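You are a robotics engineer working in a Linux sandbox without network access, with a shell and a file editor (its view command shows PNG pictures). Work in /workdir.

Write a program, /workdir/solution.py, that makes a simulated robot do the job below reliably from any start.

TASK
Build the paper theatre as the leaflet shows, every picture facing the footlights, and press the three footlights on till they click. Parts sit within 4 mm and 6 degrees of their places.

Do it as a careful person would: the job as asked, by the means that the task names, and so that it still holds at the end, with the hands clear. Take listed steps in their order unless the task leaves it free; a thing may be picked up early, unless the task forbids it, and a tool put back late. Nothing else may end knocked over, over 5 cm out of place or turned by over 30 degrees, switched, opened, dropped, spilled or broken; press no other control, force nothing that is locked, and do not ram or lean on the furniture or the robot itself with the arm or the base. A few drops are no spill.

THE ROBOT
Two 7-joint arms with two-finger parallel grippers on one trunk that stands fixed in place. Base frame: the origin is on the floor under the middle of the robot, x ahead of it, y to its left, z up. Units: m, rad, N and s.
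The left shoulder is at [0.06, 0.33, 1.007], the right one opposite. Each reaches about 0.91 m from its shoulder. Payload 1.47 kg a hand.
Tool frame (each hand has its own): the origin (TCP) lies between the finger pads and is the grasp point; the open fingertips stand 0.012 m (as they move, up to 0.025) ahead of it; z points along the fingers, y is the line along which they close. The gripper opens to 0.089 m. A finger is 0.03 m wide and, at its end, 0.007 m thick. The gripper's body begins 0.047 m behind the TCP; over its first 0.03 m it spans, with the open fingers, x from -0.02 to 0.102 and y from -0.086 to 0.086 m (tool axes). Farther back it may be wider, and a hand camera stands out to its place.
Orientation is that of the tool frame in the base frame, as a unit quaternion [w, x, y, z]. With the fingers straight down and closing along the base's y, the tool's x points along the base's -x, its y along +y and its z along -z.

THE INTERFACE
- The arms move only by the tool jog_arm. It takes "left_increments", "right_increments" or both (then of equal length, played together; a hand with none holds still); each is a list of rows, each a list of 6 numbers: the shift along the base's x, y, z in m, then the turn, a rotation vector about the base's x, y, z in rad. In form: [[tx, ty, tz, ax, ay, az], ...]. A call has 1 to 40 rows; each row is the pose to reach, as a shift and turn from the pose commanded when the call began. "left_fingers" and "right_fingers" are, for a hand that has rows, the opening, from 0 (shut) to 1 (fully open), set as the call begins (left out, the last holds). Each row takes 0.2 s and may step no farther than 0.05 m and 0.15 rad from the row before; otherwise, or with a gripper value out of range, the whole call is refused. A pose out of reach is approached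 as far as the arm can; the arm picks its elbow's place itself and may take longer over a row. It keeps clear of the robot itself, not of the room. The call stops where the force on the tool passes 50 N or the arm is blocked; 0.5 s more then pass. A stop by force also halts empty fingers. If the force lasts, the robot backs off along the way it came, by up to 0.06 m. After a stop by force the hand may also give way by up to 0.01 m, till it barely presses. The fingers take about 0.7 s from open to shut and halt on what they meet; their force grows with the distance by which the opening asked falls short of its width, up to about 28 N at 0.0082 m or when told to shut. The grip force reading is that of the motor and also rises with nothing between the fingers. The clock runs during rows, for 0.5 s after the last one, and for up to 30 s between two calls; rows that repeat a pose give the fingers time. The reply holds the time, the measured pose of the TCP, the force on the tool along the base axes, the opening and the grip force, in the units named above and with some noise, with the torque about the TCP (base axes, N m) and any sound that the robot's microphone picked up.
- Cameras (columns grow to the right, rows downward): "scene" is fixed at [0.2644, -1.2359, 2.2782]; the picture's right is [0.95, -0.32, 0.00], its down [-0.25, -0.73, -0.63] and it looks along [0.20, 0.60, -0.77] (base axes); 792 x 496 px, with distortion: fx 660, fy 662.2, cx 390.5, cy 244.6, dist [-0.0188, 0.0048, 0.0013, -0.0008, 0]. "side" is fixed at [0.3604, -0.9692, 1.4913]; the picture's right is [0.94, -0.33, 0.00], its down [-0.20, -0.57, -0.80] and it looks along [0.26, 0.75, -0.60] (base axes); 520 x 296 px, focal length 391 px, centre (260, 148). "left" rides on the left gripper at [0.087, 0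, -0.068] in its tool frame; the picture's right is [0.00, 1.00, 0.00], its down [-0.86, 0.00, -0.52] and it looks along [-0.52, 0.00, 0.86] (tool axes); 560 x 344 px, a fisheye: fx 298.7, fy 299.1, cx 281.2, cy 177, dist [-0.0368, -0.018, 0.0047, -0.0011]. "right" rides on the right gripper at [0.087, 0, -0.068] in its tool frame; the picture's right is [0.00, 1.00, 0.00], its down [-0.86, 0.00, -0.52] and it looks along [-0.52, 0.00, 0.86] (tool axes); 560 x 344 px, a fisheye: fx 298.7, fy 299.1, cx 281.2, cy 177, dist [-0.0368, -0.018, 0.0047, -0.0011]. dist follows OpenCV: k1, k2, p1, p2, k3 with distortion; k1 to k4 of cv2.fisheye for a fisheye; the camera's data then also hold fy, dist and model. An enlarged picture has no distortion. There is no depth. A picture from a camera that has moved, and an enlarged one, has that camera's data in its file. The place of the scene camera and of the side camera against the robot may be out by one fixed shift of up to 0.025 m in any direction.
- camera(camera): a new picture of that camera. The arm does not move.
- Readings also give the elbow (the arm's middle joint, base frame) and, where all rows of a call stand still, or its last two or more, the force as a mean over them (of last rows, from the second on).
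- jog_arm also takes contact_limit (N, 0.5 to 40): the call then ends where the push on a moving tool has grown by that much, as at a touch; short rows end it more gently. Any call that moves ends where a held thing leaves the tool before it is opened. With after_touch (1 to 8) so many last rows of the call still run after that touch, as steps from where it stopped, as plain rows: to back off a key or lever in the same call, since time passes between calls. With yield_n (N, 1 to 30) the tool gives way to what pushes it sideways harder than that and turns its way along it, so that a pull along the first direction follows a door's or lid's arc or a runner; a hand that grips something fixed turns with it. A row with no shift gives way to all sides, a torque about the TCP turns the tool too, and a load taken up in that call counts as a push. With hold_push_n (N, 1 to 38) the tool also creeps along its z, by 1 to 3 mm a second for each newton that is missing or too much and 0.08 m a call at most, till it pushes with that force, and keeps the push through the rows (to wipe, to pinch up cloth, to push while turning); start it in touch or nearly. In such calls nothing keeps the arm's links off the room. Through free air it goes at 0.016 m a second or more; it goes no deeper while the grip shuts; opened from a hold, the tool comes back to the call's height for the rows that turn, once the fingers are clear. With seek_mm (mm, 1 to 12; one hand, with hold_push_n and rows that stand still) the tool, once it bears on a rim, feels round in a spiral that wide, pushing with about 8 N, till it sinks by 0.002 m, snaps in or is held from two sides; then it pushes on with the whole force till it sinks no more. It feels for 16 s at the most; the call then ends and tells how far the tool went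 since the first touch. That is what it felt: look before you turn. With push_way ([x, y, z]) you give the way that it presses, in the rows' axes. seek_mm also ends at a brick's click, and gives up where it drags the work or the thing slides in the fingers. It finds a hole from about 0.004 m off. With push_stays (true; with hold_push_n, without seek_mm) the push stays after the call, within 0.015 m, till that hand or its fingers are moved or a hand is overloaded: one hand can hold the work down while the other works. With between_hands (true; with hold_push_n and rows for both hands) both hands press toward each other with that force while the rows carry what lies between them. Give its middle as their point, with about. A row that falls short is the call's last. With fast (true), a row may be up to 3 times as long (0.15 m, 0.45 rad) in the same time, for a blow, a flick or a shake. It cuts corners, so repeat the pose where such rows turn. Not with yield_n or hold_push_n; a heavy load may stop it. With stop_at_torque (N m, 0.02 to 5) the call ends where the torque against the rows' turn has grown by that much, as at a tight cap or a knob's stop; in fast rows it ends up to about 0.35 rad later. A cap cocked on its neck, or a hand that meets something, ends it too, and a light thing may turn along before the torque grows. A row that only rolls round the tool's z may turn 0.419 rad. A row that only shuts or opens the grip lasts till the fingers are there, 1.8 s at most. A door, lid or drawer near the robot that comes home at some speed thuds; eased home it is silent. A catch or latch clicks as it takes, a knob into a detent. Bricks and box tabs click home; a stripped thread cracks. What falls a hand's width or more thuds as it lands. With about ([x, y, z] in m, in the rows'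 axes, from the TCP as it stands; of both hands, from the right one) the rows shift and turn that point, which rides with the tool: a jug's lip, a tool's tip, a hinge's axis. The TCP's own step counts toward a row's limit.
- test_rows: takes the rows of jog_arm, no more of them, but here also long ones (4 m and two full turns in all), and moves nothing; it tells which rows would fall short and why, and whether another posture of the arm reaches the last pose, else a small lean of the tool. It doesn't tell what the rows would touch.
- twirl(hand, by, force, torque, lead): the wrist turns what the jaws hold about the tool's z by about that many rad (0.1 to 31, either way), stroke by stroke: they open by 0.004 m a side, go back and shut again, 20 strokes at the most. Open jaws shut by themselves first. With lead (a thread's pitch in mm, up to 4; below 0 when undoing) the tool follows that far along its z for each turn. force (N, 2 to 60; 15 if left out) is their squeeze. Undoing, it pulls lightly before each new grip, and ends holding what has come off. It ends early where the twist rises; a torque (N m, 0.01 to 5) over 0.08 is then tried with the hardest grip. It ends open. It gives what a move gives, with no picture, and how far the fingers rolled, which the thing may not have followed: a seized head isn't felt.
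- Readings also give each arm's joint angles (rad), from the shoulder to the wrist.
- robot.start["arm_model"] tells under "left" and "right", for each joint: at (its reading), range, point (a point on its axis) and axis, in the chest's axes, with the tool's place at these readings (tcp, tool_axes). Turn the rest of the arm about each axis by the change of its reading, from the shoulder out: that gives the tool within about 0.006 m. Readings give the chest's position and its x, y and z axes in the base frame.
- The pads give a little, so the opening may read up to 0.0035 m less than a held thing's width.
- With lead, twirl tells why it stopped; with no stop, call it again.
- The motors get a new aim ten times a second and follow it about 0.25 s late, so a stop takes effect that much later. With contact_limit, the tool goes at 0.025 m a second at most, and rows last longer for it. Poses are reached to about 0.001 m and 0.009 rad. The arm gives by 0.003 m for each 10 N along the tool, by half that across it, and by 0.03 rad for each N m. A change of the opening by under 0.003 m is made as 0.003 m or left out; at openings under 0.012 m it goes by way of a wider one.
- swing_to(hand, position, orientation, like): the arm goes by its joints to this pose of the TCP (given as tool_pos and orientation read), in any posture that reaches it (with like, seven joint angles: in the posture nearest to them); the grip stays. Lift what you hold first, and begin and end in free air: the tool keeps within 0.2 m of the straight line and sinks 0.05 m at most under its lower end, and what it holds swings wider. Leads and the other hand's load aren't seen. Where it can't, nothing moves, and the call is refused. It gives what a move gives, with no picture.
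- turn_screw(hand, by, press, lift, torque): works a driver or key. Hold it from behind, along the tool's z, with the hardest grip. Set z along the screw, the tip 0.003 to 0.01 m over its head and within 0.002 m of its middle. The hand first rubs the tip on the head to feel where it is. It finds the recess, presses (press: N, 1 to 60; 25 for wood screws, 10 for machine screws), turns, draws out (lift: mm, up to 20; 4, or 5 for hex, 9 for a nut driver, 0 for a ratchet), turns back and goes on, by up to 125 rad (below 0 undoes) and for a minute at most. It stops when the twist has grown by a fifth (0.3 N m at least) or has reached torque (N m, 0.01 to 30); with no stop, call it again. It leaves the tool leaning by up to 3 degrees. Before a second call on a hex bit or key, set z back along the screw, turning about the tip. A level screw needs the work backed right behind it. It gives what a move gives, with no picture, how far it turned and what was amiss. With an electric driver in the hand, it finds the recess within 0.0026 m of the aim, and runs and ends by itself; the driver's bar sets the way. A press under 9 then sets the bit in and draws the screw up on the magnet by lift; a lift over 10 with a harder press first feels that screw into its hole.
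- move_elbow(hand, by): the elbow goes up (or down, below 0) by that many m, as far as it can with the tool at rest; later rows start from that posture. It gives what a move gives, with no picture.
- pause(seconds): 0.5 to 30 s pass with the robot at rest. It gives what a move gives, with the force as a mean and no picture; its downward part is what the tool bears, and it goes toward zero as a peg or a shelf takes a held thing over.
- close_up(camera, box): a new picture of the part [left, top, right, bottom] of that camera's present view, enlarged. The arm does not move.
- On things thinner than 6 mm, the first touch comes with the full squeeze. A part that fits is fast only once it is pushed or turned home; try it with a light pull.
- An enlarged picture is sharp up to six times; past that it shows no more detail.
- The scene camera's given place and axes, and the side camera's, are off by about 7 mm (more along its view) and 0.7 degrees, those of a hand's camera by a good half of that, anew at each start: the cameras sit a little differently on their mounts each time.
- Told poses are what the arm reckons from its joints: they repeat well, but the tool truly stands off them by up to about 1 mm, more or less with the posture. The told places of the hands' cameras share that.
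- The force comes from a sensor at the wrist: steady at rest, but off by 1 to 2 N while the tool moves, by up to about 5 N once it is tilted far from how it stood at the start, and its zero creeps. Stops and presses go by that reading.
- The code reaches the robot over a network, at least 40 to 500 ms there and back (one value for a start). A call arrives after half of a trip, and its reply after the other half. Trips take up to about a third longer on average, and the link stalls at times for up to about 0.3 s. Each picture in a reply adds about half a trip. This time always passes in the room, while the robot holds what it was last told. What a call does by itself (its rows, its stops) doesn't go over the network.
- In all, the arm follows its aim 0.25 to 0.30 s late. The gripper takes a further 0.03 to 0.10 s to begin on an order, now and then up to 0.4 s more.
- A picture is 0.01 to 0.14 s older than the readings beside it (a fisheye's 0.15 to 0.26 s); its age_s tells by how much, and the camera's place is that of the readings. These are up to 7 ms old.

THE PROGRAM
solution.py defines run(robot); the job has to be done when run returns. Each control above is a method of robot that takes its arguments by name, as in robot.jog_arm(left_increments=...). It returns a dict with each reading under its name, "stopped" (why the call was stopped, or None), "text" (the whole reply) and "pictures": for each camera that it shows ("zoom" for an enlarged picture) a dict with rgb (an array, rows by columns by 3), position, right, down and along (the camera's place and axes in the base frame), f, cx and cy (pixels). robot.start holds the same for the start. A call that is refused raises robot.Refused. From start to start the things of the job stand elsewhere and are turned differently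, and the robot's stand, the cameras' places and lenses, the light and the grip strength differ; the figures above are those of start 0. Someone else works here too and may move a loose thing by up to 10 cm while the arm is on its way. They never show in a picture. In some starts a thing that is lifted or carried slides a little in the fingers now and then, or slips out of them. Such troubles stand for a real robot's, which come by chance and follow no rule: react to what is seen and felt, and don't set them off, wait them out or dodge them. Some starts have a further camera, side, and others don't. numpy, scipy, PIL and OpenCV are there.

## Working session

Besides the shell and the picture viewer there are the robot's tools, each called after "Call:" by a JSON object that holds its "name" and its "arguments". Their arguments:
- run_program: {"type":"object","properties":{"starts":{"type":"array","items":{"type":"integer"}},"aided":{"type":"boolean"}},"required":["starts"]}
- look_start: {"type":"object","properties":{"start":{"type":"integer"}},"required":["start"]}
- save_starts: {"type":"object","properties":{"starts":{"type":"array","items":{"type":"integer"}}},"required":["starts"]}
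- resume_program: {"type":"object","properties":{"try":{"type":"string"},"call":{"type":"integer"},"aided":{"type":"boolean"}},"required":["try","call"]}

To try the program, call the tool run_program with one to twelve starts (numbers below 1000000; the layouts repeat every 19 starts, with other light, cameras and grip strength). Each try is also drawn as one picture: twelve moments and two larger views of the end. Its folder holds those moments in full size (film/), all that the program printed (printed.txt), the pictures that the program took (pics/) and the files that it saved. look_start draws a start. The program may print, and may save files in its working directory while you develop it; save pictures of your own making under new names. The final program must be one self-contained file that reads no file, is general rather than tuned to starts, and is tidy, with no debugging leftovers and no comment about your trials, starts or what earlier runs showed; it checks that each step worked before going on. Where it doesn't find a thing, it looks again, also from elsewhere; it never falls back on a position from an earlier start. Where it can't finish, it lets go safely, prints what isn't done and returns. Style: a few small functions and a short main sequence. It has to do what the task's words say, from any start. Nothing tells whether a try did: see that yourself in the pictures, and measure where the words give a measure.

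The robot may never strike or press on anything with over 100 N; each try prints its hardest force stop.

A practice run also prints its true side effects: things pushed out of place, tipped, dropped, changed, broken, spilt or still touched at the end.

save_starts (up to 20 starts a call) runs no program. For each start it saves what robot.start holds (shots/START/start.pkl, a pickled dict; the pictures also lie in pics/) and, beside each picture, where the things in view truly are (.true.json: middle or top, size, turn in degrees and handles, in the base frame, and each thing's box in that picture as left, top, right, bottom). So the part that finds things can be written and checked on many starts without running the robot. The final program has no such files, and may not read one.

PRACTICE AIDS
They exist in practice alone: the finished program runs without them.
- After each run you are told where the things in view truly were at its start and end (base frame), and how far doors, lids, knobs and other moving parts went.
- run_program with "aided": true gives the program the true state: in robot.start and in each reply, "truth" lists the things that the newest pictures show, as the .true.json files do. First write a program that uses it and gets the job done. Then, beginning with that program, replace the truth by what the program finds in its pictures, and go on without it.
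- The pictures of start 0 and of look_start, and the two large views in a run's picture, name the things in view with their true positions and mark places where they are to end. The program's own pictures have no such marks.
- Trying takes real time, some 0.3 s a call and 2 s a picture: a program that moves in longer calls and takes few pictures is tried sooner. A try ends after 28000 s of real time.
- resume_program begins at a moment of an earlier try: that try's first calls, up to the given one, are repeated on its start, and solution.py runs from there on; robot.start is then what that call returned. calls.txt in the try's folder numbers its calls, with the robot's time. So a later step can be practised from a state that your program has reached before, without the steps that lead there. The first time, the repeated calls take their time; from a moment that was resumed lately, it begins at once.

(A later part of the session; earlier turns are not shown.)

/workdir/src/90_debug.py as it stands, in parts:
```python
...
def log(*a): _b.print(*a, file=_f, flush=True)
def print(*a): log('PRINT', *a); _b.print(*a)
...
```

Call:
{"name": "run_program", "arguments": {"starts": [0,2,3,4,5,7,9,11,13,15,16,18], "aided": true}}

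```text
start 0: the simulator could not run this start; take another

start 2: the program ran to its end; ended at 1774 s after 832 calls; force stops 0; side effects: none; picture: runs/054_start2/film.png
truly, at the start (base frame, m): theatre stage middle [0.643, -0.194, 0.758], turned -13.0 degrees; night sky backdrop middle [0.718, 0.085, 0.814], turned -90.0 degrees; pine cut-out middle [0.66, 0.16, 0.81], turned -90.0 degrees; pine cut-out middle [0.723, -0.571, 0.81], turned -91.0 degrees; cottage cut-out middle [0.602, -0.418, 0.782], turned -91.0 degrees; left oak cut-out middle [0.727, -0.503, 0.809], turned -91.0 degrees; right oak cut-out middle [0.658, 0.012, 0.809], turned -90.0 degrees; deer cut-out middle [0.595, 0.086, 0.785], turned -90.0 degrees; fern cut-out middle [0.595, 0.16, 0.77], turned -90.0 degrees; fern cut-out middle [0.598, -0.558, 0.77], turned -91.0 degrees; fox cut-out middle [0.595, 0.01, 0.774], turned -90.0 degrees; toadstool cut-out middle [0.6, -0.488, 0.769], turned -91.0 degrees; hare cut-out middle [0.54, 0.16, 0.773], turned -90.0 degrees; left curtain pillar middle [0.658, 0.083, 0.819], turned -90.0 degrees; right curtain pillar middle [0.729, -0.418, 0.819], turned -91.0 degrees; star crest middle [0.54, 0.055, 0.768], turned -90.0 degrees
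truly, at the end (base frame, m): theatre stage middle [0.544, -0.199, 0.758], turned -87.0 degrees; night sky backdrop middle [0.612, -0.196, 0.825], turned -87.0 degrees; pine cut-out middle [0.583, -0.137, 0.821], turned -87.0 degrees; pine cut-out middle [0.588, -0.257, 0.821], turned -87.0 degrees; cottage cut-out middle [0.585, -0.192, 0.793], turned -87.0 degrees; left oak cut-out middle [0.557, -0.129, 0.82], turned -87.0 degrees; right oak cut-out middle [0.563, -0.268, 0.82], turned -88.0 degrees; deer cut-out middle [0.561, -0.224, 0.796], turned -87.0 degrees; fern cut-out middle [0.531, -0.14, 0.781], turned -87.0 degrees; fern cut-out middle [0.536, -0.259, 0.781], turned -88.0 degrees; fox cut-out middle [0.533, -0.186, 0.785], turned -87.0 degrees; toadstool cut-out middle [0.506, -0.162, 0.78], turned -88.0 degrees; hare cut-out middle [0.509, -0.231, 0.784], turned -88.0 degrees; left curtain pillar middle [0.504, -0.114, 0.83], turned -88.0 degrees; right curtain pillar middle [0.511, -0.287, 0.83], turned -88.0 degrees; star crest middle [0.507, -0.201, 0.923], turned -87.0 degrees
Trouble with the right pine: dropped
Trouble with the right pine: the right pine is no longer in the fingers
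Trouble with the left fern: dropped
Trouble with the toadstool: stopped in row 4 (right hand): the held thing left the tool; the commanded pose is now the measured one
Trouble with the right pillar: dropped
Gave up: end of the drop experiment. Not put in: left footlight, middle footlight, right footlight.

start 3: the program ran to its end; ended at 1668 s after 734 calls; force stops 0; side effects: none; picture: runs/054_start3/film.png
truly, at the start (base frame, m): theatre stage middle [0.662, -0.15, 0.758], turned -85.0 degrees; night sky backdrop middle [0.768, 0.135, 0.814], turned -90.0 degrees; pine cut-out middle [0.71, 0.21, 0.81], turned -90.0 degrees; pine cut-out middle [0.781, -0.502, 0.81], turned -85.0 degrees; cottage cut-out middle [0.644, -0.363, 0.782], turned -85.0 degrees; left oak cut-out middle [0.777, -0.434, 0.809], turned -85.0 degrees; right oak cut-out middle [0.708, 0.063, 0.809], turned -90.0 degrees; deer cut-out middle [0.645, 0.136, 0.785], turned -90.0 degrees; fern cut-out middle [0.645, 0.21, 0.77], turned -90.0 degrees; fern cut-out middle [0.655, -0.502, 0.77], turned -85.0 degrees; fox cut-out middle [0.645, 0.06, 0.774], turned -90.0 degrees; toadstool cut-out middle [0.65, -0.433, 0.769], turned -85.0 degrees; hare cut-out middle [0.59, 0.21, 0.773], turned -90.0 degrees; left curtain pillar middle [0.708, 0.133, 0.819], turned -90.0 degrees; right curtain pillar middle [0.77, -0.35, 0.819], turned -85.0 degrees; star crest middle [0.59, 0.105, 0.768], turned -90.0 degrees
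truly, at the end (base frame, m): theatre stage middle [0.584, -0.153, 0.758], turned -90.0 degrees; night sky backdrop middle [0.652, -0.154, 0.825], turned -90.0 degrees; pine cut-out middle [0.626, -0.093, 0.821], turned -90.0 degrees; pine cut-out middle [0.625, -0.213, 0.821], turned -90.0 degrees; cottage cut-out middle [0.625, -0.149, 0.793], turned -90.0 degrees; left oak cut-out middle [0.6, -0.084, 0.82], turned -90.0 degrees; right oak cut-out middle [0.6, -0.223, 0.82], turned -90.0 degrees; deer cut-out middle [0.599, -0.179, 0.796], turned -90.0 degrees; fern cut-out middle [0.574, -0.093, 0.781], turned -90.0 degrees; fern cut-out middle [0.574, -0.213, 0.781], turned -90.0 degrees; fox cut-out middle [0.574, -0.14, 0.785], turned -90.0 degrees; toadstool cut-out middle [0.548, -0.115, 0.78], turned -90.0 degrees; hare cut-out middle [0.548, -0.184, 0.784], turned -90.0 degrees; left curtain pillar middle [0.692, 0.009, 0.76], turned 115.0 degrees; right curtain pillar middle [0.744, -0.352, 0.819], turned -86.0 degrees; star crest middle [0.59, 0.105, 0.768], turned -90.0 degrees
Trouble with the left pine: dropped
Trouble with the fox: dropped
Trouble with the left pillar: stopped in row 3 (left hand): the held thing left the tool; the commanded pose is now the measured one
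Trouble with the left pillar: stopped in row 4 (left hand): the held thing left the tool; the commanded pose is now the measured one
Trouble with the left pillar: stopped in row 4 (left hand): the held thing left the tool; the commanded pose is now the measured one
Trouble with the left pillar: the left pillar is no longer in the fingers
Gave up: end of the drop experiment. Not put in: left pillar, right pillar, beam, crest, left footlight, middle footlight, right footlight.

start 4: the simulator could not run this start; take another

start 5: the program ran to its end; ended at 2087 s after 905 calls; force stops 0; side effects: theatre oak l on the floor; picture: runs/054_start5/film.png
truly, at the start (base frame, m): theatre stage middle [0.652, -0.066, 0.758], turned -6.0 degrees; night sky backdrop middle [0.768, 0.185, 0.814], turned -90.0 degrees; pine cut-out middle [0.71, 0.26, 0.81], turned -90.0 degrees; pine cut-out middle [0.77, -0.445, 0.81], turned -90.0 degrees; cottage cut-out middle [0.645, -0.295, 0.782], turned -90.0 degrees; left oak cut-out middle [0.772, -0.377, 0.809], turned -90.0 degrees; right oak cut-out middle [0.708, 0.113, 0.809], turned -90.0 degrees; deer cut-out middle [0.645, 0.186, 0.785], turned -90.0 degrees; fern cut-out middle [0.645, 0.26, 0.77], turned -90.0 degrees; fern cut-out middle [0.645, -0.435, 0.77], turned -90.0 degrees; fox cut-out middle [0.645, 0.11, 0.774], turned -90.0 degrees; toadstool cut-out middle [0.645, -0.365, 0.769], turned -90.0 degrees; hare cut-out middle [0.59, 0.26, 0.773], turned -90.0 degrees; left curtain pillar middle [0.708, 0.183, 0.819], turned -90.0 degrees; right curtain pillar middle [0.772, -0.292, 0.819], turned -90.0 degrees; star crest middle [0.59, 0.155, 0.768], turned -90.0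 degrees
truly, at the end (base frame, m): theatre stage middle [0.59, -0.092, 0.758], turned -90.0 degrees; night sky backdrop middle [0.66, -0.092, 0.825], turned -90.0 degrees; pine cut-out middle [0.631, -0.032, 0.821], turned -90.0 degrees; pine cut-out middle [0.632, -0.152, 0.821], turned -90.0 degrees; cottage cut-out middle [0.632, -0.087, 0.793], turned -90.0 degrees; left oak cut-out middle [0.394, -0.489, 0.001], turned 26.0 degrees; right oak cut-out middle [0.606, -0.162, 0.82], turned -90.0 degrees; deer cut-out middle [0.606, -0.117, 0.796], turned -90.0 degrees; fern cut-out middle [0.579, -0.032, 0.781], turned -90.0 degrees; fern cut-out middle [0.58, -0.152, 0.781], turned -90.0 degrees; fox cut-out middle [0.58, -0.079, 0.785], turned -90.0 degrees; toadstool cut-out middle [0.554, -0.055, 0.78], turned -90.0 degrees; hare cut-out middle [0.554, -0.123, 0.784], turned -90.0 degrees; left curtain pillar middle [0.553, -0.006, 0.83], turned -90.0 degrees; right curtain pillar middle [0.554, -0.179, 0.83], turned -90.0 degrees; star crest middle [0.554, -0.093, 0.923], turned -90.0 degrees
Trouble with the cottage: dropped
Trouble with the cottage: the fingers missed the cottage
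Trouble with the left oak: dropped
Trouble with the left oak: stopped in row 4 (right hand): the held thing left the tool; the commanded pose is now the measured one
Trouble with the left oak: the left oak was not found
Trouble with the left oak: the left oak was not found
Trouble with the hare: dropped
Gave up: end of the drop experiment. Not put in: left oak, left footlight, middle footlight, right footlight.

start 7: the program ran to its end; ended at 2802 s after 1140 calls; force stops 0; side effects: none; picture: runs/054_start7/film.png
truly, at the start (base frame, m): theatre stage middle [0.66, -0.004, 0.758], turned -173.0 degrees; night sky backdrop middle [0.787, 0.241, 0.814], turned -88.0 degrees; pine cut-out middle [0.726, 0.314, 0.81], turned -88.0 degrees; pine cut-out middle [0.771, -0.37, 0.81], turned -88.0 degrees; cottage cut-out middle [0.641, -0.224, 0.782], turned -88.0 degrees; left oak cut-out middle [0.77, -0.302, 0.809], turned -88.0 degrees; right oak cut-out middle [0.73, 0.166, 0.809], turned -88.0 degrees; deer cut-out middle [0.664, 0.237, 0.785], turned -88.0 degrees; fern cut-out middle [0.661, 0.311, 0.77], turned -88.0 degrees; fern cut-out middle [0.645, -0.364, 0.77], turned -88.0 degrees; fox cut-out middle [0.667, 0.161, 0.774], turned -88.0 degrees; toadstool cut-out middle [0.643, -0.294, 0.769], turned -88.0 degrees; hare cut-out middle [0.606, 0.309, 0.773], turned -88.0 degrees; left curtain pillar middle [0.727, 0.236, 0.819], turned -88.0 degrees; right curtain pillar middle [0.768, -0.218, 0.819], turned -88.0 degrees; star crest middle [0.61, 0.204, 0.768], turned -88.0 degrees
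truly, at the end (base frame, m): theatre stage middle [0.598, -0.027, 0.758], turned -93.0 degrees; night sky backdrop middle [0.666, -0.03, 0.825], turned -93.0 degrees; pine cut-out middle [0.643, 0.031, 0.821], turned -93.0 degrees; pine cut-out middle [0.637, -0.089, 0.821], turned -93.0 degrees; cottage cut-out middle [0.64, -0.024, 0.793], turned -93.0 degrees; left oak cut-out middle [0.618, 0.042, 0.82], turned -93.0 degrees; right oak cut-out middle [0.61, -0.097, 0.82], turned -93.0 degrees; deer cut-out middle [0.644, 0.199, 0.778], turned -6.0 degrees; fern cut-out middle [0.591, 0.033, 0.781], turned -93.0 degrees; fern cut-out middle [0.585, -0.087, 0.781], turned -93.0 degrees; fox cut-out middle [0.654, 0.167, 0.774], turned -88.0 degrees; toadstool cut-out middle [0.564, 0.013, 0.78], turned -93.0 degrees; hare cut-out middle [0.56, -0.056, 0.784], turned -93.0 degrees; left curtain pillar middle [0.567, 0.062, 0.83], turned -93.0 degrees; right curtain pillar middle [0.557, -0.111, 0.83], turned -93.0 degrees; star crest middle [0.562, -0.026, 0.923], turned -93.0 degrees
Trouble with the deer: dropped
Trouble with the deer: the fingers missed the deer
Trouble with the deer: the fingers missed the deer
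Trouble with the deer: the fingers missed the deer
Trouble with the fox: the hand did not get down to the fox
Trouble with the fox: the fox was not found
Trouble with the fox: the fingers missed the fox
Trouble with the fox: the fox was not found
Trouble with the right fern: dropped
Trouble with the right fern: stopped in row 1 (right hand): the held thing left the tool; the commanded pose is now the measured one
Trouble with the beam: dropped
Gave up: end of the drop experiment. Not put in: deer, fox, left footlight, middle footlight, right footlight.

start 9: the simulator could not run this start; take another

start 11: the program ran to its end; ended at 2015 s after 856 calls; force stops 0; side effects: none; picture: runs/054_start11/film.png
truly, at the start (base frame, m): theatre stage middle [0.619, -0.046, 0.758], turned -94.0 degrees; night sky backdrop middle [0.726, 0.226, 0.814], turned -94.0 degrees; pine cut-out middle [0.673, 0.305, 0.81], turned -94.0 degrees; pine cut-out middle [0.725, -0.399, 0.81], turned -92.0 degrees; cottage cut-out middle [0.606, -0.244, 0.782], turned -92.0 degrees; left oak cut-out middle [0.729, -0.331, 0.809], turned -92.0 degrees; right oak cut-out middle [0.661, 0.158, 0.809], turned -94.0 degrees; deer cut-out middle [0.603, 0.235, 0.785], turned -94.0 degrees; fern cut-out middle [0.608, 0.309, 0.77], turned -94.0 degrees; fern cut-out middle [0.6, -0.384, 0.77], turned -92.0 degrees; fox cut-out middle [0.598, 0.16, 0.774], turned -94.0 degrees; toadstool cut-out middle [0.603, -0.314, 0.769], turned -92.0 degrees; hare cut-out middle [0.554, 0.313, 0.773], turned -94.0 degrees; left curtain pillar middle [0.666, 0.228, 0.819], turned -94.0 degrees; right curtain pillar middle [0.733, -0.246, 0.819], turned -92.0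 degrees; star crest middle [0.546, 0.209, 0.768], turned -94.0 degrees
truly, at the end (base frame, m): theatre stage middle [0.557, -0.039, 0.758], turned -90.0 degrees; night sky backdrop middle [0.625, -0.039, 0.825], turned -90.0 degrees; pine cut-out middle [0.6, 0.021, 0.821], turned -90.0 degrees; pine cut-out middle [0.599, -0.099, 0.821], turned -90.0 degrees; cottage cut-out middle [0.599, -0.034, 0.793], turned -90.0 degrees; left oak cut-out middle [0.574, 0.03, 0.82], turned -90.0 degrees; right oak cut-out middle [0.573, -0.108, 0.82], turned -90.0 degrees; deer cut-out middle [0.573, -0.064, 0.796], turned -90.0 degrees; fern cut-out middle [0.547, 0.021, 0.781], turned -90.0 degrees; fern cut-out middle [0.547, -0.099, 0.781], turned -90.0 degrees; fox cut-out middle [0.547, -0.025, 0.785], turned -90.0 degrees; toadstool cut-out middle [0.522, -0.001, 0.78], turned -90.0 degrees; hare cut-out middle [0.521, -0.069, 0.784], turned -90.0 degrees; left curtain pillar middle [0.556, 0.036, 0.785], turned -105.0 degrees; right curtain pillar middle [0.733, -0.246, 0.819], turned -92.0 degrees; star crest middle [0.546, 0.209, 0.768], turned -94.0 degrees
Trouble with the cottage: stopped in row 1 (right hand): the held thing left the tool; the commanded pose is now the measured one
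Trouble with the left pine: dropped
Trouble with the fox: dropped
Trouble with the toadstool: stopped in row 5 (right hand): the held thing left the tool; the commanded pose is now the measured one
Trouble with the left pillar: dropped
Trouble with the left pillar: the fingers missed the left pillar
Trouble with the left pillar: the fingers missed the left pillar
Trouble with the left pillar: the fingers missed the left pillar
Gave up: end of the drop experiment. Not put in: left pillar, right pillar, beam, crest, left footlight, middle footlight, right footlight.

start 13: the program ran to its end; ended at 1573 s after 712 calls; force stops 0; side effects: none; picture: runs/054_start13/film.png
truly, at the start (base frame, m): theatre stage middle [0.603, -0.222, 0.758], turned 9.0 degrees; night sky backdrop middle [0.718, 0.085, 0.814], turned -90.0 degrees; pine cut-out middle [0.66, 0.16, 0.81], turned -90.0 degrees; pine cut-out middle [0.731, -0.55, 0.81], turned -86.0 degrees; cottage cut-out middle [0.596, -0.408, 0.782], turned -86.0 degrees; left oak cut-out middle [0.728, -0.482, 0.809], turned -86.0 degrees; right oak cut-out middle [0.658, 0.012, 0.809], turned -90.0 degrees; deer cut-out middle [0.595, 0.086, 0.785], turned -90.0 degrees; fern cut-out middle [0.595, 0.16, 0.77], turned -90.0 degrees; fern cut-out middle [0.606, -0.548, 0.77], turned -86.0 degrees; fox cut-out middle [0.595, 0.01, 0.774], turned -90.0 degrees; toadstool cut-out middle [0.601, -0.478, 0.769], turned -86.0 degrees; hare cut-out middle [0.54, 0.16, 0.773], turned -90.0 degrees; left curtain pillar middle [0.658, 0.083, 0.819], turned -90.0 degrees; right curtain pillar middle [0.723, -0.397, 0.819], turned -86.0 degrees; star crest middle [0.54, 0.055, 0.768], turned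 -90.0 degrees
truly, at the end (base frame, m): theatre stage middle [0.541, -0.191, 0.758], turned -87.0 degrees; night sky backdrop middle [0.609, -0.187, 0.825], turned -87.0 degrees; pine cut-out middle [0.581, -0.128, 0.821], turned -87.0 degrees; pine cut-out middle [0.586, -0.249, 0.821], turned -87.0 degrees; cottage cut-out middle [0.583, -0.184, 0.793], turned -87.0 degrees; left oak cut-out middle [0.554, -0.12, 0.82], turned -87.0 degrees; right oak cut-out middle [0.561, -0.259, 0.82], turned -87.0 degrees; deer cut-out middle [0.558, -0.215, 0.796], turned -87.0 degrees; fern cut-out middle [0.529, -0.131, 0.781], turned -87.0 degrees; fern cut-out middle [0.534, -0.251, 0.781], turned -88.0 degrees; fox cut-out middle [0.531, -0.177, 0.785], turned -87.0 degrees; toadstool cut-out middle [0.504, -0.154, 0.78], turned -87.0 degrees; hare cut-out middle [0.507, -0.222, 0.784], turned -87.0 degrees; left curtain pillar middle [0.502, -0.106, 0.83], turned -87.0 degrees; right curtain pillar middle [0.51, -0.278, 0.83], turned -87.0 degrees; star crest middle [0.506, -0.192, 0.923], turned -87.0 degrees
Trouble with the cottage: dropped
Trouble with the left oak: dropped
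Trouble with the hare: dropped
Trouble with the beam: the fingers missed the beam
Gave up: end of the drop experiment. Not put in: left footlight, middle footlight, right footlight.

start 15: the simulator could not run this start; take another

start 16: the program ran to its end; ended at 1986 s after 879 calls; force stops 0; side effects: none; picture: runs/054_start16/film.png
truly, at the start (base frame, m): theatre stage middle [0.635, -0.036, 0.758], turned 15.0 degrees; night sky backdrop middle [0.718, 0.235, 0.814], turned -90.0 degrees; pine cut-out middle [0.66, 0.31, 0.81], turned -90.0 degrees; pine cut-out middle [0.732, -0.419, 0.81], turned -88.0 degrees; cottage cut-out middle [0.603, -0.273, 0.782], turned -88.0 degrees; left oak cut-out middle [0.732, -0.351, 0.809], turned -88.0 degrees; right oak cut-out middle [0.658, 0.163, 0.809], turned -90.0 degrees; deer cut-out middle [0.595, 0.236, 0.785], turned -90.0 degrees; fern cut-out middle [0.595, 0.31, 0.77], turned -90.0 degrees; fern cut-out middle [0.607, -0.413, 0.77], turned -88.0 degrees; fox cut-out middle [0.595, 0.16, 0.774], turned -90.0 degrees; toadstool cut-out middle [0.605, -0.343, 0.769], turned -88.0 degrees; hare cut-out middle [0.54, 0.31, 0.773], turned -90.0 degrees; left curtain pillar middle [0.658, 0.233, 0.819], turned -90.0 degrees; right curtain pillar middle [0.729, -0.266, 0.819], turned -88.0 degrees; star crest middle [0.54, 0.205, 0.768], turned -90.0 degrees
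truly, at the end (base frame, m): theatre stage middle [0.54, -0.05, 0.758], turned -87.0 degrees; night sky backdrop middle [0.607, -0.047, 0.825], turned -87.0 degrees; pine cut-out middle [0.579, 0.012, 0.821], turned -87.0 degrees; pine cut-out middle [0.695, -0.486, 0.741], turned 91.0 degrees; cottage cut-out middle [0.581, -0.043, 0.793], turned -87.0 degrees; left oak cut-out middle [0.555, 0.021, 0.82], turned -88.0 degrees; right oak cut-out middle [0.559, -0.119, 0.82], turned -87.0 degrees; deer cut-out middle [0.557, -0.074, 0.796], turned -87.0 degrees; fern cut-out middle [0.527, 0.01, 0.781], turned -87.0 degrees; fern cut-out middle [0.532, -0.11, 0.781], turned -87.0 degrees; fox cut-out middle [0.529, -0.036, 0.785], turned -87.0 degrees; toadstool cut-out middle [0.502, -0.013, 0.78], turned -87.0 degrees; hare cut-out middle [0.505, -0.082, 0.784], turned -88.0 degrees; left curtain pillar middle [0.499, 0.036, 0.83], turned -88.0 degrees; right curtain pillar middle [0.507, -0.137, 0.83], turned -88.0 degrees; star crest middle [0.503, -0.051, 0.923], turned -88.0 degrees
Trouble with the right pine: dropped
Trouble with the right pine: the fingers missed the right pine
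Trouble with the right pine: the fingers missed the right pine
Trouble with the right pine: the fingers missed the right pine
Trouble with the left fern: dropped
Trouble with the left fern: stopped in row 7 (left hand): the held thing left the tool; the commanded pose is now the measured one
Trouble with the right pillar: dropped
Gave up: end of the drop experiment. Not put in: right pine, left footlight, middle footlight, right footlight.

start 18: the program ran to its end; ended at 1660 s after 711 calls; force stops 0; side effects: none; picture: runs/054_start18/film.png
truly, at the start (base frame, m): theatre stage middle [0.651, -0.131, 0.758], turned -93.0 degrees; night sky backdrop middle [0.768, 0.135, 0.814], turned -90.0 degrees; pine cut-out middle [0.71, 0.21, 0.81], turned -90.0 degrees; pine cut-out middle [0.783, -0.476, 0.81], turned -83.0 degrees; cottage cut-out middle [0.64, -0.343, 0.782], turned -83.0 degrees; left oak cut-out middle [0.776, -0.409, 0.809], turned -83.0 degrees; right oak cut-out middle [0.708, 0.063, 0.809], turned -90.0 degrees; deer cut-out middle [0.645, 0.136, 0.785], turned -90.0 degrees; fern cut-out middle [0.645, 0.21, 0.77], turned -90.0 degrees; fern cut-out middle [0.658, -0.482, 0.77], turned -83.0 degrees; fox cut-out middle [0.645, 0.06, 0.774], turned -90.0 degrees; toadstool cut-out middle [0.649, -0.413, 0.769], turned -83.0 degrees; hare cut-out middle [0.59, 0.21, 0.773], turned -90.0 degrees; left curtain pillar middle [0.708, 0.133, 0.819], turned -90.0 degrees; right curtain pillar middle [0.766, -0.325, 0.819], turned -83.0 degrees; star crest middle [0.59, 0.105, 0.768], turned -90.0 degrees
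truly, at the end (base frame, m): theatre stage middle [0.585, -0.143, 0.758], turned -90.0 degrees; night sky backdrop middle [0.656, -0.142, 0.825], turned -90.0 degrees; pine cut-out middle [0.627, -0.083, 0.821], turned -90.0 degrees; pine cut-out middle [0.626, -0.203, 0.821], turned -90.0 degrees; cottage cut-out middle [0.627, -0.138, 0.793], turned -90.0 degrees; left oak cut-out middle [0.601, -0.073, 0.82], turned -90.0 degrees; right oak cut-out middle [0.601, -0.213, 0.82], turned -90.0 degrees; deer cut-out middle [0.6, -0.168, 0.796], turned -90.0 degrees; fern cut-out middle [0.575, -0.082, 0.781], turned -90.0 degrees; fern cut-out middle [0.574, -0.203, 0.781], turned -90.0 degrees; fox cut-out middle [0.575, -0.129, 0.785], turned -90.0 degrees; toadstool cut-out middle [0.549, -0.104, 0.78], turned -90.0 degrees; hare cut-out middle [0.548, -0.173, 0.784], turned -90.0 degrees; left curtain pillar middle [0.549, -0.056, 0.83], turned -90.0 degrees; right curtain pillar middle [0.548, -0.229, 0.83], turned -91.0 degrees; star crest middle [0.549, -0.143, 0.923], turned -91.0 degrees
Trouble with the cottage: dropped
Trouble with the left oak: dropped
Trouble with the left fern: stopped in row 5 (left hand): the held thing left the tool; the commanded pose is now the measured one
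Trouble with the hare: dropped
Gave up: end of the drop experiment. Not put in: left footlight, middle footlight, right footlight.
```

```bash
cd /workdir && ls -d runs/054* && free -m && for s in 0 4 9 15; do ls runs/054_start$s 2>/dev/null | head -5; tail -3 runs/054_start$s/log.txt 2>/dev/null | cut -c1-250; done; cat tab.py | head -40; cat lg2.sh; tail -qn1 runs/054*/log.txt
```

```text
runs/054_start0
runs/054_start11
runs/054_start13
runs/054_start15
runs/054_start16
runs/054_start18
runs/054_start2
runs/054_start3
runs/054_start4
runs/054_start5
runs/054_start7
runs/054_start9
               total        used        free      shared  buff/cache   available
Mem:            3984         396        3305          13         540        3588
Swap:              0           0           0
ck108.pkl
ck97.pkl
log.txt
pics
printed.txt
  #139 view 37 l survey/seek/retrieve (560, 560)
  #140 swing l try_swing/swing/park/survey/seek/retrieve q [-0.1, -0.5, -0.2, 2.2, -0.1, 1.4, -2.2] 
NOTE seek 0.76 [32, 33, 34, 35, 36, 37] [ 695. -154.  747.  -73.   72.  -69.]
ck101.pkl
ck112.pkl
log.txt
pics
printed.txt
  #143 view 39 l survey/seek/retrieve (560, 560)
  #144 swing l try_swing/swing/park/survey/seek/retrieve q [-0.1, -0.5, -0.2, 2.2, -0.1, 1.4, -2.2] 
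NOTE seek 0.0 [34, 35, 36, 37, 38, 39] [905. -24. 765. -77. -12.  13.]
ck84.pkl
ck95.pkl
log.txt
pics
printed.txt
  #126 view 35 l survey/seek/retrieve (560, 560)
  #127 swing l try_swing/swing/park/survey/seek/retrieve q [-0.1, -0.5, -0.2, 2.2, -0.1, 1.4, -2.2] 
NOTE seek 0.31 [30, 31, 32, 33, 34, 35] [753. 224. 766.  23. -23. -91.]
ck71.pkl
ck82.pkl
log.txt
pics
printed.txt
  #113 view 33 l survey/seek/retrieve (560, 560)
  #114 swing l try_swing/swing/park/survey/seek/retrieve q [-0.1, -0.5, -0.2, 2.2, -0.1, 1.4, -2.2] 
NOTE seek 0.57 [28, 29, 30, 31, 32, 33] [843. 193. 760.  69. -69. -69.]
import sys,glob,re
# only what is unusual; -a shows all
A='-a' in sys.argv; args=[a for a in sys.argv[1:] if a!='-a']
for d in sorted(glob.glob('/workdir/runs/%03d_*'%int(args[0]))):
    s=d.split('start')[-1]
    if len(args)>1 and s not in args[1:]: continue
    print('\n--- %s (L%d)'%(s,int(s)%19),end=''); part='setup'; shown=None; ins=0
    def out(t):
        global shown
        if shown!=part: print('\n  %s:'%part,end=''); shown=part
        print(' '+t,end='')
    for l in open(d+'/log.txt'):
        k=l.split(' ')[0]; m=re.search(r'\[.*\]',l); x=eval(m[0]) if m and k in('OWN','HELD','IN','SEATED','GRIP','PORTAL') else None
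        if k=='=====': part=l[6:-1]; ins=0
        elif k=='OWN' and not x: out('own None')
        elif k in('HELD','SEATED'):
            sc=float(l.split(' [')[0].split()[-1]); lim=3 if k=='HELD' else 1.6
            if A or sc<0.56 or max(map(abs,x[:3]))>lim or abs(x[4])>lim: out('%s %.2f %.1f,%.1f,%.1f r%.1f'%(k[0],sc,*x[:3],x[4]))
        elif k=='GRIP' and max(map(abs,x[:3]))>2: out('GRIP %.1f,%.1f,%.1f'%tuple(x[:3]))
        elif k=='IN':
            ins+=1
            if A or ins>2 or ins==2 and x[2]>2: out('IN %.1f,%.1f,%.1f'%tuple(x[:3]) if A else 'i%.0f'%x[2])
        elif k=='PORTAL': out('PORTAL %.1f,%.1f r%.1f'%(x[0],x[1],x[5]) if x else 'PORTAL None')
        elif k=='LEAN' and (A or max(abs(float(a)) for a in re.findall(r'-?\d+\.\d+(?:e-\d+)?',l))>1.1): out('LEAN '+' '.join('%.2f'%float(a) for a in re.findall(r'-?\d+\.\d+(?:e-\d+)?',l)))
        elif k in('PRINT','NOTE'): out('! '+re.sub(r'\.(?=[ \]])','',re.sub(r' +',' ',re.sub('Trouble with the .*?: ','T:',l[len(k)+1:-1])))[:110])
        elif k=='PUSHED' and 'False' in l: out('P'+l[7:-1].replace(' ',''))
        elif k=='real': out(l.strip())
        elif 'TEXT' in l and re.search('left the tool|passed its|thud|other arm|crack',l): out('<'+l.strip()[5:110]+'>')
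print()
#!/bin/bash
# run start from to
awk -v a=$3 -v b=$4 '/^  #[0-9]+ /{n=substr($1,2)+0} n>=a&&n<=b{print}' runs/$(printf %03d $1)_start$2/log.txt | grep -v "fit v\|match v" | sed 's/<genexpr>.//; s/try_swing.swing.//; s/ t[0-9.]* / /; s/, / /g; s/\/retrieve//' | if [ "$5" = q ]; then cat; else sed 's/ q \[.*\]//'; fi | cut -c1-170
NOTE seek 0.76 [32, 33, 34, 35, 36, 37] [ 695. -154.  747.  -73.   72.  -69.]
real 4242 cpu 1151
real 3447 cpu 572
NOTE seek 0.57 [28, 29, 30, 31, 32, 33] [843. 193. 760.  69. -69. -69.]
real 3785 cpu 608
real 2712 cpu 244
real 3769 cpu 573
real 3277 cpu 531
NOTE seek 0.0 [34, 35, 36, 37, 38, 39] [905. -24. 765. -77. -12.  13.]
real 4186 cpu 924
real 4778 cpu 1081
NOTE seek 0.31 [30, 31, 32, 33, 34, 35] [753. 224. 766.  23. -23. -91.]
```

```bash
cd /workdir && python3 tab.py 54 3 5 7 11 16 | cut -c1-200
```

```text
--- 11 (L11)
  cottage 86: <stopped in row 1 (right hand): the held thing left the tool; the commanded pose is now the measured one> ! T:stopped in row 1 (right hand): the held thing left the tool; the commanded p
  left pine 134: <heard: thud> ! drop 145 [-324 111 175] ! T:dropped ! stands 0.41 [11.2, -0.0, 11.87, -0.0, -5.6, -0.0] ! seek 0.85 [40, 41, 42, 43, 44, 45] [691 302 761 -86 35 -35] ! take left [ 0 -
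  right oak 262: H 0.44 2.5,0.0,-1.0 r-1.2
  fox 302: <heard: thud> ! drop 313 [-192 33 160] ! T:dropped ! stands 0.16 [3.81, 0.0, -7.75, -0.0, -19.2, -0.0] ! seek 0.47 [71, 72, 73, 74, 75, 76] [586 111 777 102 95 -43] ! seek 0.53 [77, 78, 79,
  right fern 461: H 0.78 1.1,0.0,-5.4 r-4.8 i6 i-0
  toadstool 485: <stopped in row 5 (right hand): the held thing left the tool; the commanded pose is now the measured one> ! T:stopped in row 5 (right hand): the held thing left the tool; the commande
  left pillar 550: <heard: thud> ! drop 561 [-136 -2 174] ! T:dropped ! stands -0.01 [-18.36, 0.0, 9.42, 0.0, -11.2, 0.0] ! seek 0.48 [125, 126, 127, 128, 129, 130] [557 79 786 -77 -72 -57] ! seek 0.1
--- 16 (L16)
  left pine 121: H 0.87 0.5,0.0,-6.0 r0.0
  right pine 141: <heard: thud> ! drop 152 [374 169 156] ! T:dropped ! stands 0.59 [-7.0, -0.0, 13.0, 0.0, 0.0, 0.0] ! stands 0.58 [16.0, -0.0, 1.5, 0.0, 0.0, 0.0] ! seek 0.81 [41, 42, 43, 44, 45, 46]
  right oak 352: H 0.48 -0.5,0.0,-0.5 r0.0
  left fern 413: <heard: thud> ! drop 424 [-246 40 174] ! T:dropped ! stands 0.2 [-2.73, 0.0, -8.11, 0.0, 13.6, 0.0] ! seek 0.56 [90, 91, 92, 93, 94, 95] [569 226 779 -63 -64 -70] ! seek 0.53 [96, 97,
  right pillar 729: <heard: thud> ! drop 740 [234 175 153] ! T:dropped ! stands 0.15 [-13.72, 0.0, -4.33, -0.0, 19.2, -0.0] ! seek 0.61 [166, 167, 168, 169, 170, 171] [ 711 -274 794 82 -76 -57] ! take
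  beam 819: H 0.53 1.0,0.0,-1.0 r-0.0 PORTAL 0.1,-0.1 r-0.0
  crest 846: PORTAL 0.0,0.1 r-0.0 PORTAL -0.0,-0.1 r-0.0 ! Gave up: end of the drop experiment Not put in: right pine, left footlight, middle footlight, right footlight. real 3785 cpu 608
--- 3 (L3)
  backdrop 100: H 0.77 -1.0,-0.0,-7.0 r0.6
  left pine 142: <heard: thud> ! drop 153 [-147 66 174] ! T:dropped ! stands 0.17 [-19.39, 0.0, 10.99, 0.0, -19.2, 0.0] ! seek 0.63 [42, 43, 44, 45, 46, 47] [646 -5 750 55 -32 -16] ! take left [ 0 22 
  right oak 274: H 0.57 -0.5,0.0,-7.0 r0.0
  fox 314: <heard: thud> ! drop 325 [-209 65 164] ! T:dropped ! stands 0.16 [1.83, -0.0, -5.8, 0.0, -8.0, -0.0] ! seek 0.45 [73, 74, 75, 76, 77, 78] [650 -18 785 126 121 -5] ! seek 0.49 [79, 80, 81, 8
  left fern 460: H 0.83 -1.1,0.0,-1.9 r3.6 i6 i8 i8 i6 i-0
  left pillar 548: <heard: thud | stopped in row 3 (left hand): the held thing left the tool; the commanded pose is now the m> ! T:stopped in row 3 (left hand): the held thing left the tool; the comma
--- 5 (L5)
  cottage 108: ! drop 119 [162 49 174] ! T:dropped ! stands 0.27 [5.99, 0.0, -6.31, 0.0, 19.2, -0.0] ! seek 0.86 [34, 35, 36, 37, 38, 39] [ 666 -286 769 10 110 -114] ! take right [ 3 -13 21 7 106 111]
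  deer 299: H 0.65 -2.2,0.0,-3.4 r3.0
  left oak 339: <heard: thud> ! drop 350 [288 181 160] ! T:dropped ! stands -0.18 [13.92, -0.0, -7.78, 0.0, -12.0, 0.0] ! seek 0.56 [75, 76, 77, 78, 79, 80] [ 750 -386 800 83 -86 -59] ! seek 0.56 [81,
  hare 718: <heard: thud> ! drop 729 [-353 9 171] ! T:dropped ! stands 0.29 [-1.95, 0.0, -6.69, 0.0, 19.2, -0.0] ! seek 0.58 [176, 177, 178, 179, 180, 181] [599 220 775 79 85 -69] ! take left [-28 0 1
  beam 840: PORTAL -0.5,1.9 r0.2
  crest 872: PORTAL -0.0,2.0 r0.2 PORTAL -0.3,0.5 r-0.1 ! Gave up: end of the drop experiment Not put in: left oak, left footlight, middle footlight, right footlight. real 4186 cpu 924
--- 7 (L7)
  deer 166: <heard: thud> ! drop 177 [-168 30 175] ! T:dropped ! stands 0.16 [-6.66, 0.0, -3.98, -0.0, -14.4, 0.0] ! seek 0.52 [46, 47, 48, 49, 50, 51] [725 196 846 80 64 -86] ! seek 0.44 [52, 53, 54,
  right oak 469: H 0.51 -0.5,0.0,-0.5 r-0.6
  fox 511: GRIP 0.5,1.1,20.0 ! T:the hand did not get down to the fox ! stands 0.26 [14.22, -0.0, -4.49, -0.0, 2.4, 0.0] ! seek 0.36 [139, 140, 141, 142, 143, 144] [642 172 779 -86 -37 -51] ! seek 0.3
  right fern 813: <heard: thud> ! drop 824 [344 52 170] ! T:dropped ! stands 0.17 [5.26, 0.0, -9.39, 0.0, -19.2, 0.0] ! seek 0.62 [228, 229, 230, 231, 232, 233] [ 634 -458 775 -121 -125 -8] ! take rig
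  hare 957: ! slide next 16.799999999999997
  left pillar 977: H 0.89 0.5,0.0,-16.5 r0.0
  right pillar 997: H 0.85 -1.5,-0.0,-6.0 r0.6
  beam 1017: LEAN -1.25 -0.50 ! drop 1032 [196 79 169] ! T:dropped ! seek 0.46 [269, 270, 271, 272, 273, 274] [ 654 -228 784 -116 -126 7] ! take right [-14 -0 -8 0 0 -0] 16 down -0.99 ! over left [-93
  crest 1107: PORTAL 0.1,0.8 r0.1 PORTAL 0.3,0.3 r0.0 ! Gave up: end of the drop experiment Not put in: deer, fox, left footlight, middle footlight, right footlight. real 4778 cpu 1081
```

```bash
cd /workdir && for s in 0 4 9 15; do ls -lt --time-style=full-iso runs/054_start$s | head -5 | awk '{print $5,$7,$9}' | cut -c1-80; cat runs/054_start$s/printed.txt | tail -3; done
python3 - <<'E'
import glob,os
for d in sorted(glob.glob('/workdir/runs/05[34]_*')):
    t=sorted(os.path.getmtime(f) for f in glob.glob(d+'/v*.pkl')+glob.glob(d+'/log.txt'))
    import numpy as np
    print(d[-12:],np.sort(np.diff(t))[-5:].round())
E
```

```text
  
23072 21:54:53.861071010 log.txt
502195 21:24:08.946375813 v37.pkl
4096 21:24:08.855797148 pics
455500 21:24:04.322278716 v36.pkl
Trouble with the backdrop: dropped
  
23238 21:54:00.913068776 log.txt
474821 21:22:43.017749852 v39.pkl
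4096 21:22:42.918255431 pics
462470 21:22:39.065722096 v38.pkl
Trouble with the backdrop: dropped
  
20110 21:53:10.161066636 log.txt
454220 21:22:34.413136578 v35.pkl
4096 21:22:34.296190314 pics
449039 21:22:30.223917571 v34.pkl
Trouble with the backdrop: dropped
  
17086 21:52:49.717065773 log.txt
362094 21:22:11.589953773 v33.pkl
4096 21:22:11.482180876 pics
339062 21:22:07.494774064 v32.pkl
Trouble with the backdrop: dropped
/053_start11 [ 31. 201. 252. 283. 527.]
/053_start12 [200. 332. 365. 367. 391.]
/053_start14 [ 28.  46. 133. 499. 626.]
/053_start15 [ 28.  35.  42.  89. 607.]
/053_start16 [156. 175. 190. 258. 344.]
/053_start17 [149. 242. 245. 314. 320.]
/053_start18 [215. 223. 248. 347. 412.]
s/053_start2 [ 41.  64.  78. 300. 312.]
s/053_start4 [ 86. 154. 263. 463. 531.]
s/053_start6 [ 34.  57. 362. 383. 511.]
s/053_start7 [  33.  135.  162. 1000. 1304.]
s/053_start8 [ 29.  30.  55. 324. 752.]
s/054_start0 [  27.   35.   37.   43. 1845.]
/054_start11 [203. 219. 223. 310. 439.]
/054_start13 [285. 293. 394. 404. 413.]
/054_start15 [  22.   23.   26.   38. 1838.]
/054_start16 [156. 212. 461. 462. 483.]
/054_start18 [ 89. 123. 274. 419. 498.]
s/054_start2 [243. 387. 401. 409. 463.]
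s/054_start3 [227. 234. 239. 276. 468.]
s/054_start4 [  24.   26.   33.   39. 1878.]
s/054_start5 [178. 288. 380. 394. 410.]
s/054_start7 [278. 279. 282. 293. 308.]
s/054_start9 [  22.   25.   32.   35. 1836.]
```

```bash
cd /workdir && cat q1.py q3.py q4.py; sed -n 1,40p dev.py
```

```text
from cases import *
import sys
cv2.setNumThreads(1)
def seeks(run):
    out=[]
    for f in sorted(glob.glob(f'/workdir/runs/{run:03d}_*/log.txt')):
        start=int(f.split('start')[1].split('/')[0]); fresh=False
        for l in open(f):
            m=re.match(r'  #(\d+)',l)
            if m: call=int(m[1])
            if l.startswith('====='): name=' '.join(l.split()[1:-1]); ck=int(l.split()[-1]); n=0
            if l.startswith('PRINT Trouble'): fresh=True
            if l.startswith('NOTE seek') and fresh:
                a=re.findall(r'\[.*?\]',l)
                out.append(dict(run=run,start=start,name=name,views=eval(a[0]),call=call,ck=ck,n=n,score=float(l.split()[2]),found=[float(x) for x in a[1][1:-1].split()],at=[0,0,0])); fresh=False; n+=1
    return out
if __name__=='__main__':
  for i,c in enumerate(seeks(52)):
    if c['n']>0 or c['name']=='beam': continue
    job,part,views,near,t=case(dict(c,call=c['ck']))
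    home=part.place; s=Search(part,views,job.others(part))
    sc,p=s.refine(home,10,spread=(1,1,1,2,2,2))
    l=[locate(v,part.sprite,home,12,8,part.sprite.grid()[...,2]>4) for v in views[:2]]
    print(i,c['start'],c['name'],'seek %.2f'%c['score'],'true off',None if t is None else np.round(apply(inv(home),t)-part.mid,1),'home %.2f ref %.2f'%(s.scores(home[None])[0],sc),np.round(six(inv(home)@p)).astype(int),'loc',[('%.2f'%a,np.round(six(inv(home)@b)[[0,2,4]]).astype(int).tolist()) for a,b in l],flush=True)
from q1 import *
def load(run,start,name,n=0):
    c=[c for c in seeks(run) if c['start']==start and c['name']==name and c['n']==n][0]
    job,part,views,near,t=case(dict(c,call=c['ck']))
    for l in open(f'/workdir/runs/{run:03d}_start{start}/log.txt'):
        m=re.match(r'   fit v(\d+) (.*) from (\[.*\]) moved (\[.*\])',l)
        if m and int(m[1])<c['views'][0] and abs(eval(m[4])[2])<1e-6:
            for b in (job.stage,*job.racks.values()):
                if b.name==m[2]: b.place=pose(*eval(m[3]))@pose(*eval(m[4]))
    part.home=part.spot; part.lay(pose(*c['found']))
    return job,part,views,t,c
def sheet(run,cs,ks=(0,2,4,5),size=300):
    ims=[]
    for a in cs:
        job,part,views,t,c=load(run,*a); print(a,'err',None if t is None else np.round(apply(part.place,part.mid)-t,1),'slope',np.degrees(np.arccos(abs(part.place[2,1]))).round())
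        ims+=[np.clip(draw(views[k],part,part.place,size,max(50,0.5*norm(part.sprite.high-part.sprite.low)))*1.25,0,255).astype(np.uint8) for k in ks]
    save('v/a.png',tile(ims,len(ks)))
from q3 import *
import time
for a in eval(sys.argv[1]):
    job,part,views,t,c=load(*a); part.lay(job.at_rest(part,part.place)); own=job.hands[part.hand]; t0=time.time()
    out=[]
    for k in range(2):
      for h in (own,job.other(own)):
        g=next(job.ways_to_take(h,part),None)
        if g: out.append('%s w%d dn%.2f pitch%d at%s'%('own' if h is own else 'oth',round(g[1]),(part.place@g[0])[2,2],np.degrees(np.arccos(abs(g[0][1,2]))),np.round(apply(g[0],(0,0,24))[::2]))); part.tried+=(g[0],); break
    print(*a[1:],out,'%ds'%(time.time()-t0),flush=True)
import numpy as np, cv2, json, pickle
def proj(p,P):
    P=np.asarray(P,float); d=P-np.array(p['position']); x,y,z=d@np.array(p['right']),d@np.array(p['down']),d@np.array(p['along'])
    fy=p.get('fy',p['f']); m=p.get('model')
    if m=='fisheye':
        r=np.hypot(x,y)+1e-12; th=np.arctan2(r,z); k=p['dist']
        t=th*(1+k[0]*th**2+k[1]*th**4+k[2]*th**6+k[3]*th**8); a,b=t*x/r,t*y/r
    else:
        a,b=x/z,y/z
        if m=='radial':
            k=p['dist']; r2=a*a+b*b; s=1+k[0]*r2+k[1]*r2**2+k[4]*r2**3
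            a,b=a*s+2*k[2]*a*b+k[3]*(r2+2*a*a), b*s+k[2]*(r2+2*b*b)+2*k[3]*a*b
    return np.stack([p['cx']+p['f']*a,p['cy']+fy*b],-1)
def load(path):
    p=json.load(open(path[:-4]+'.json')); p['rgb']=cv2.imread(path)[:,:,::-1].copy()
    for k in ('position','right','down','along'): p[k]=np.array(p[k])
    return p
def ortho(p,O,ex,ey,w,h,res):
    u,v=np.meshgrid(np.arange(w),np.arange(h))
    P=np.array(O)+res*(u[...,None]*np.array(ex)+v[...,None]*np.array(ey))
    q=proj(p,P).astype(np.float32)
    return cv2.remap(p['rgb'],q[...,0],q[...,1],cv2.INTER_CUBIC)
def save(name,im): cv2.imwrite(name,im[:,:,::-1] if im.ndim==3 else im)
def tile(ims,n):
    h=max(i.shape[0] for i in ims);w=max(i.shape[1] for i in ims)
    W=np.zeros((h*((len(ims)+n-1)//n),w*n,3),np.uint8)
    for k,i in enumerate(ims):
        if i.ndim==2:i=np.dstack([i]*3)
        W[k//n*h:k//n*h+i.shape[0],k%n*w:k%n*w+i.shape[1]]=i
    return W
def pk(run,name):
    import glob
    return pickle.load(open(glob.glob(f'/workdir/runs/{run:03d}_*/{name}.pkl')[0],'rb'))
import glob, types
def sol():
    m=types.ModuleType('sol'); import sys; sys.modules['sol']=m
    exec(''.join(open(f).read() for f in sorted(glob.glob('/workdir/src/[1-8][0-9]_*.py'))),m.__dict__); return m
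S=sol()
def V(run,start,n):
    d=pickle.load(open(glob.glob(f'/workdir/runs/{run:03d}_*t{start}/v{n}.pkl')[0],'rb'))
```

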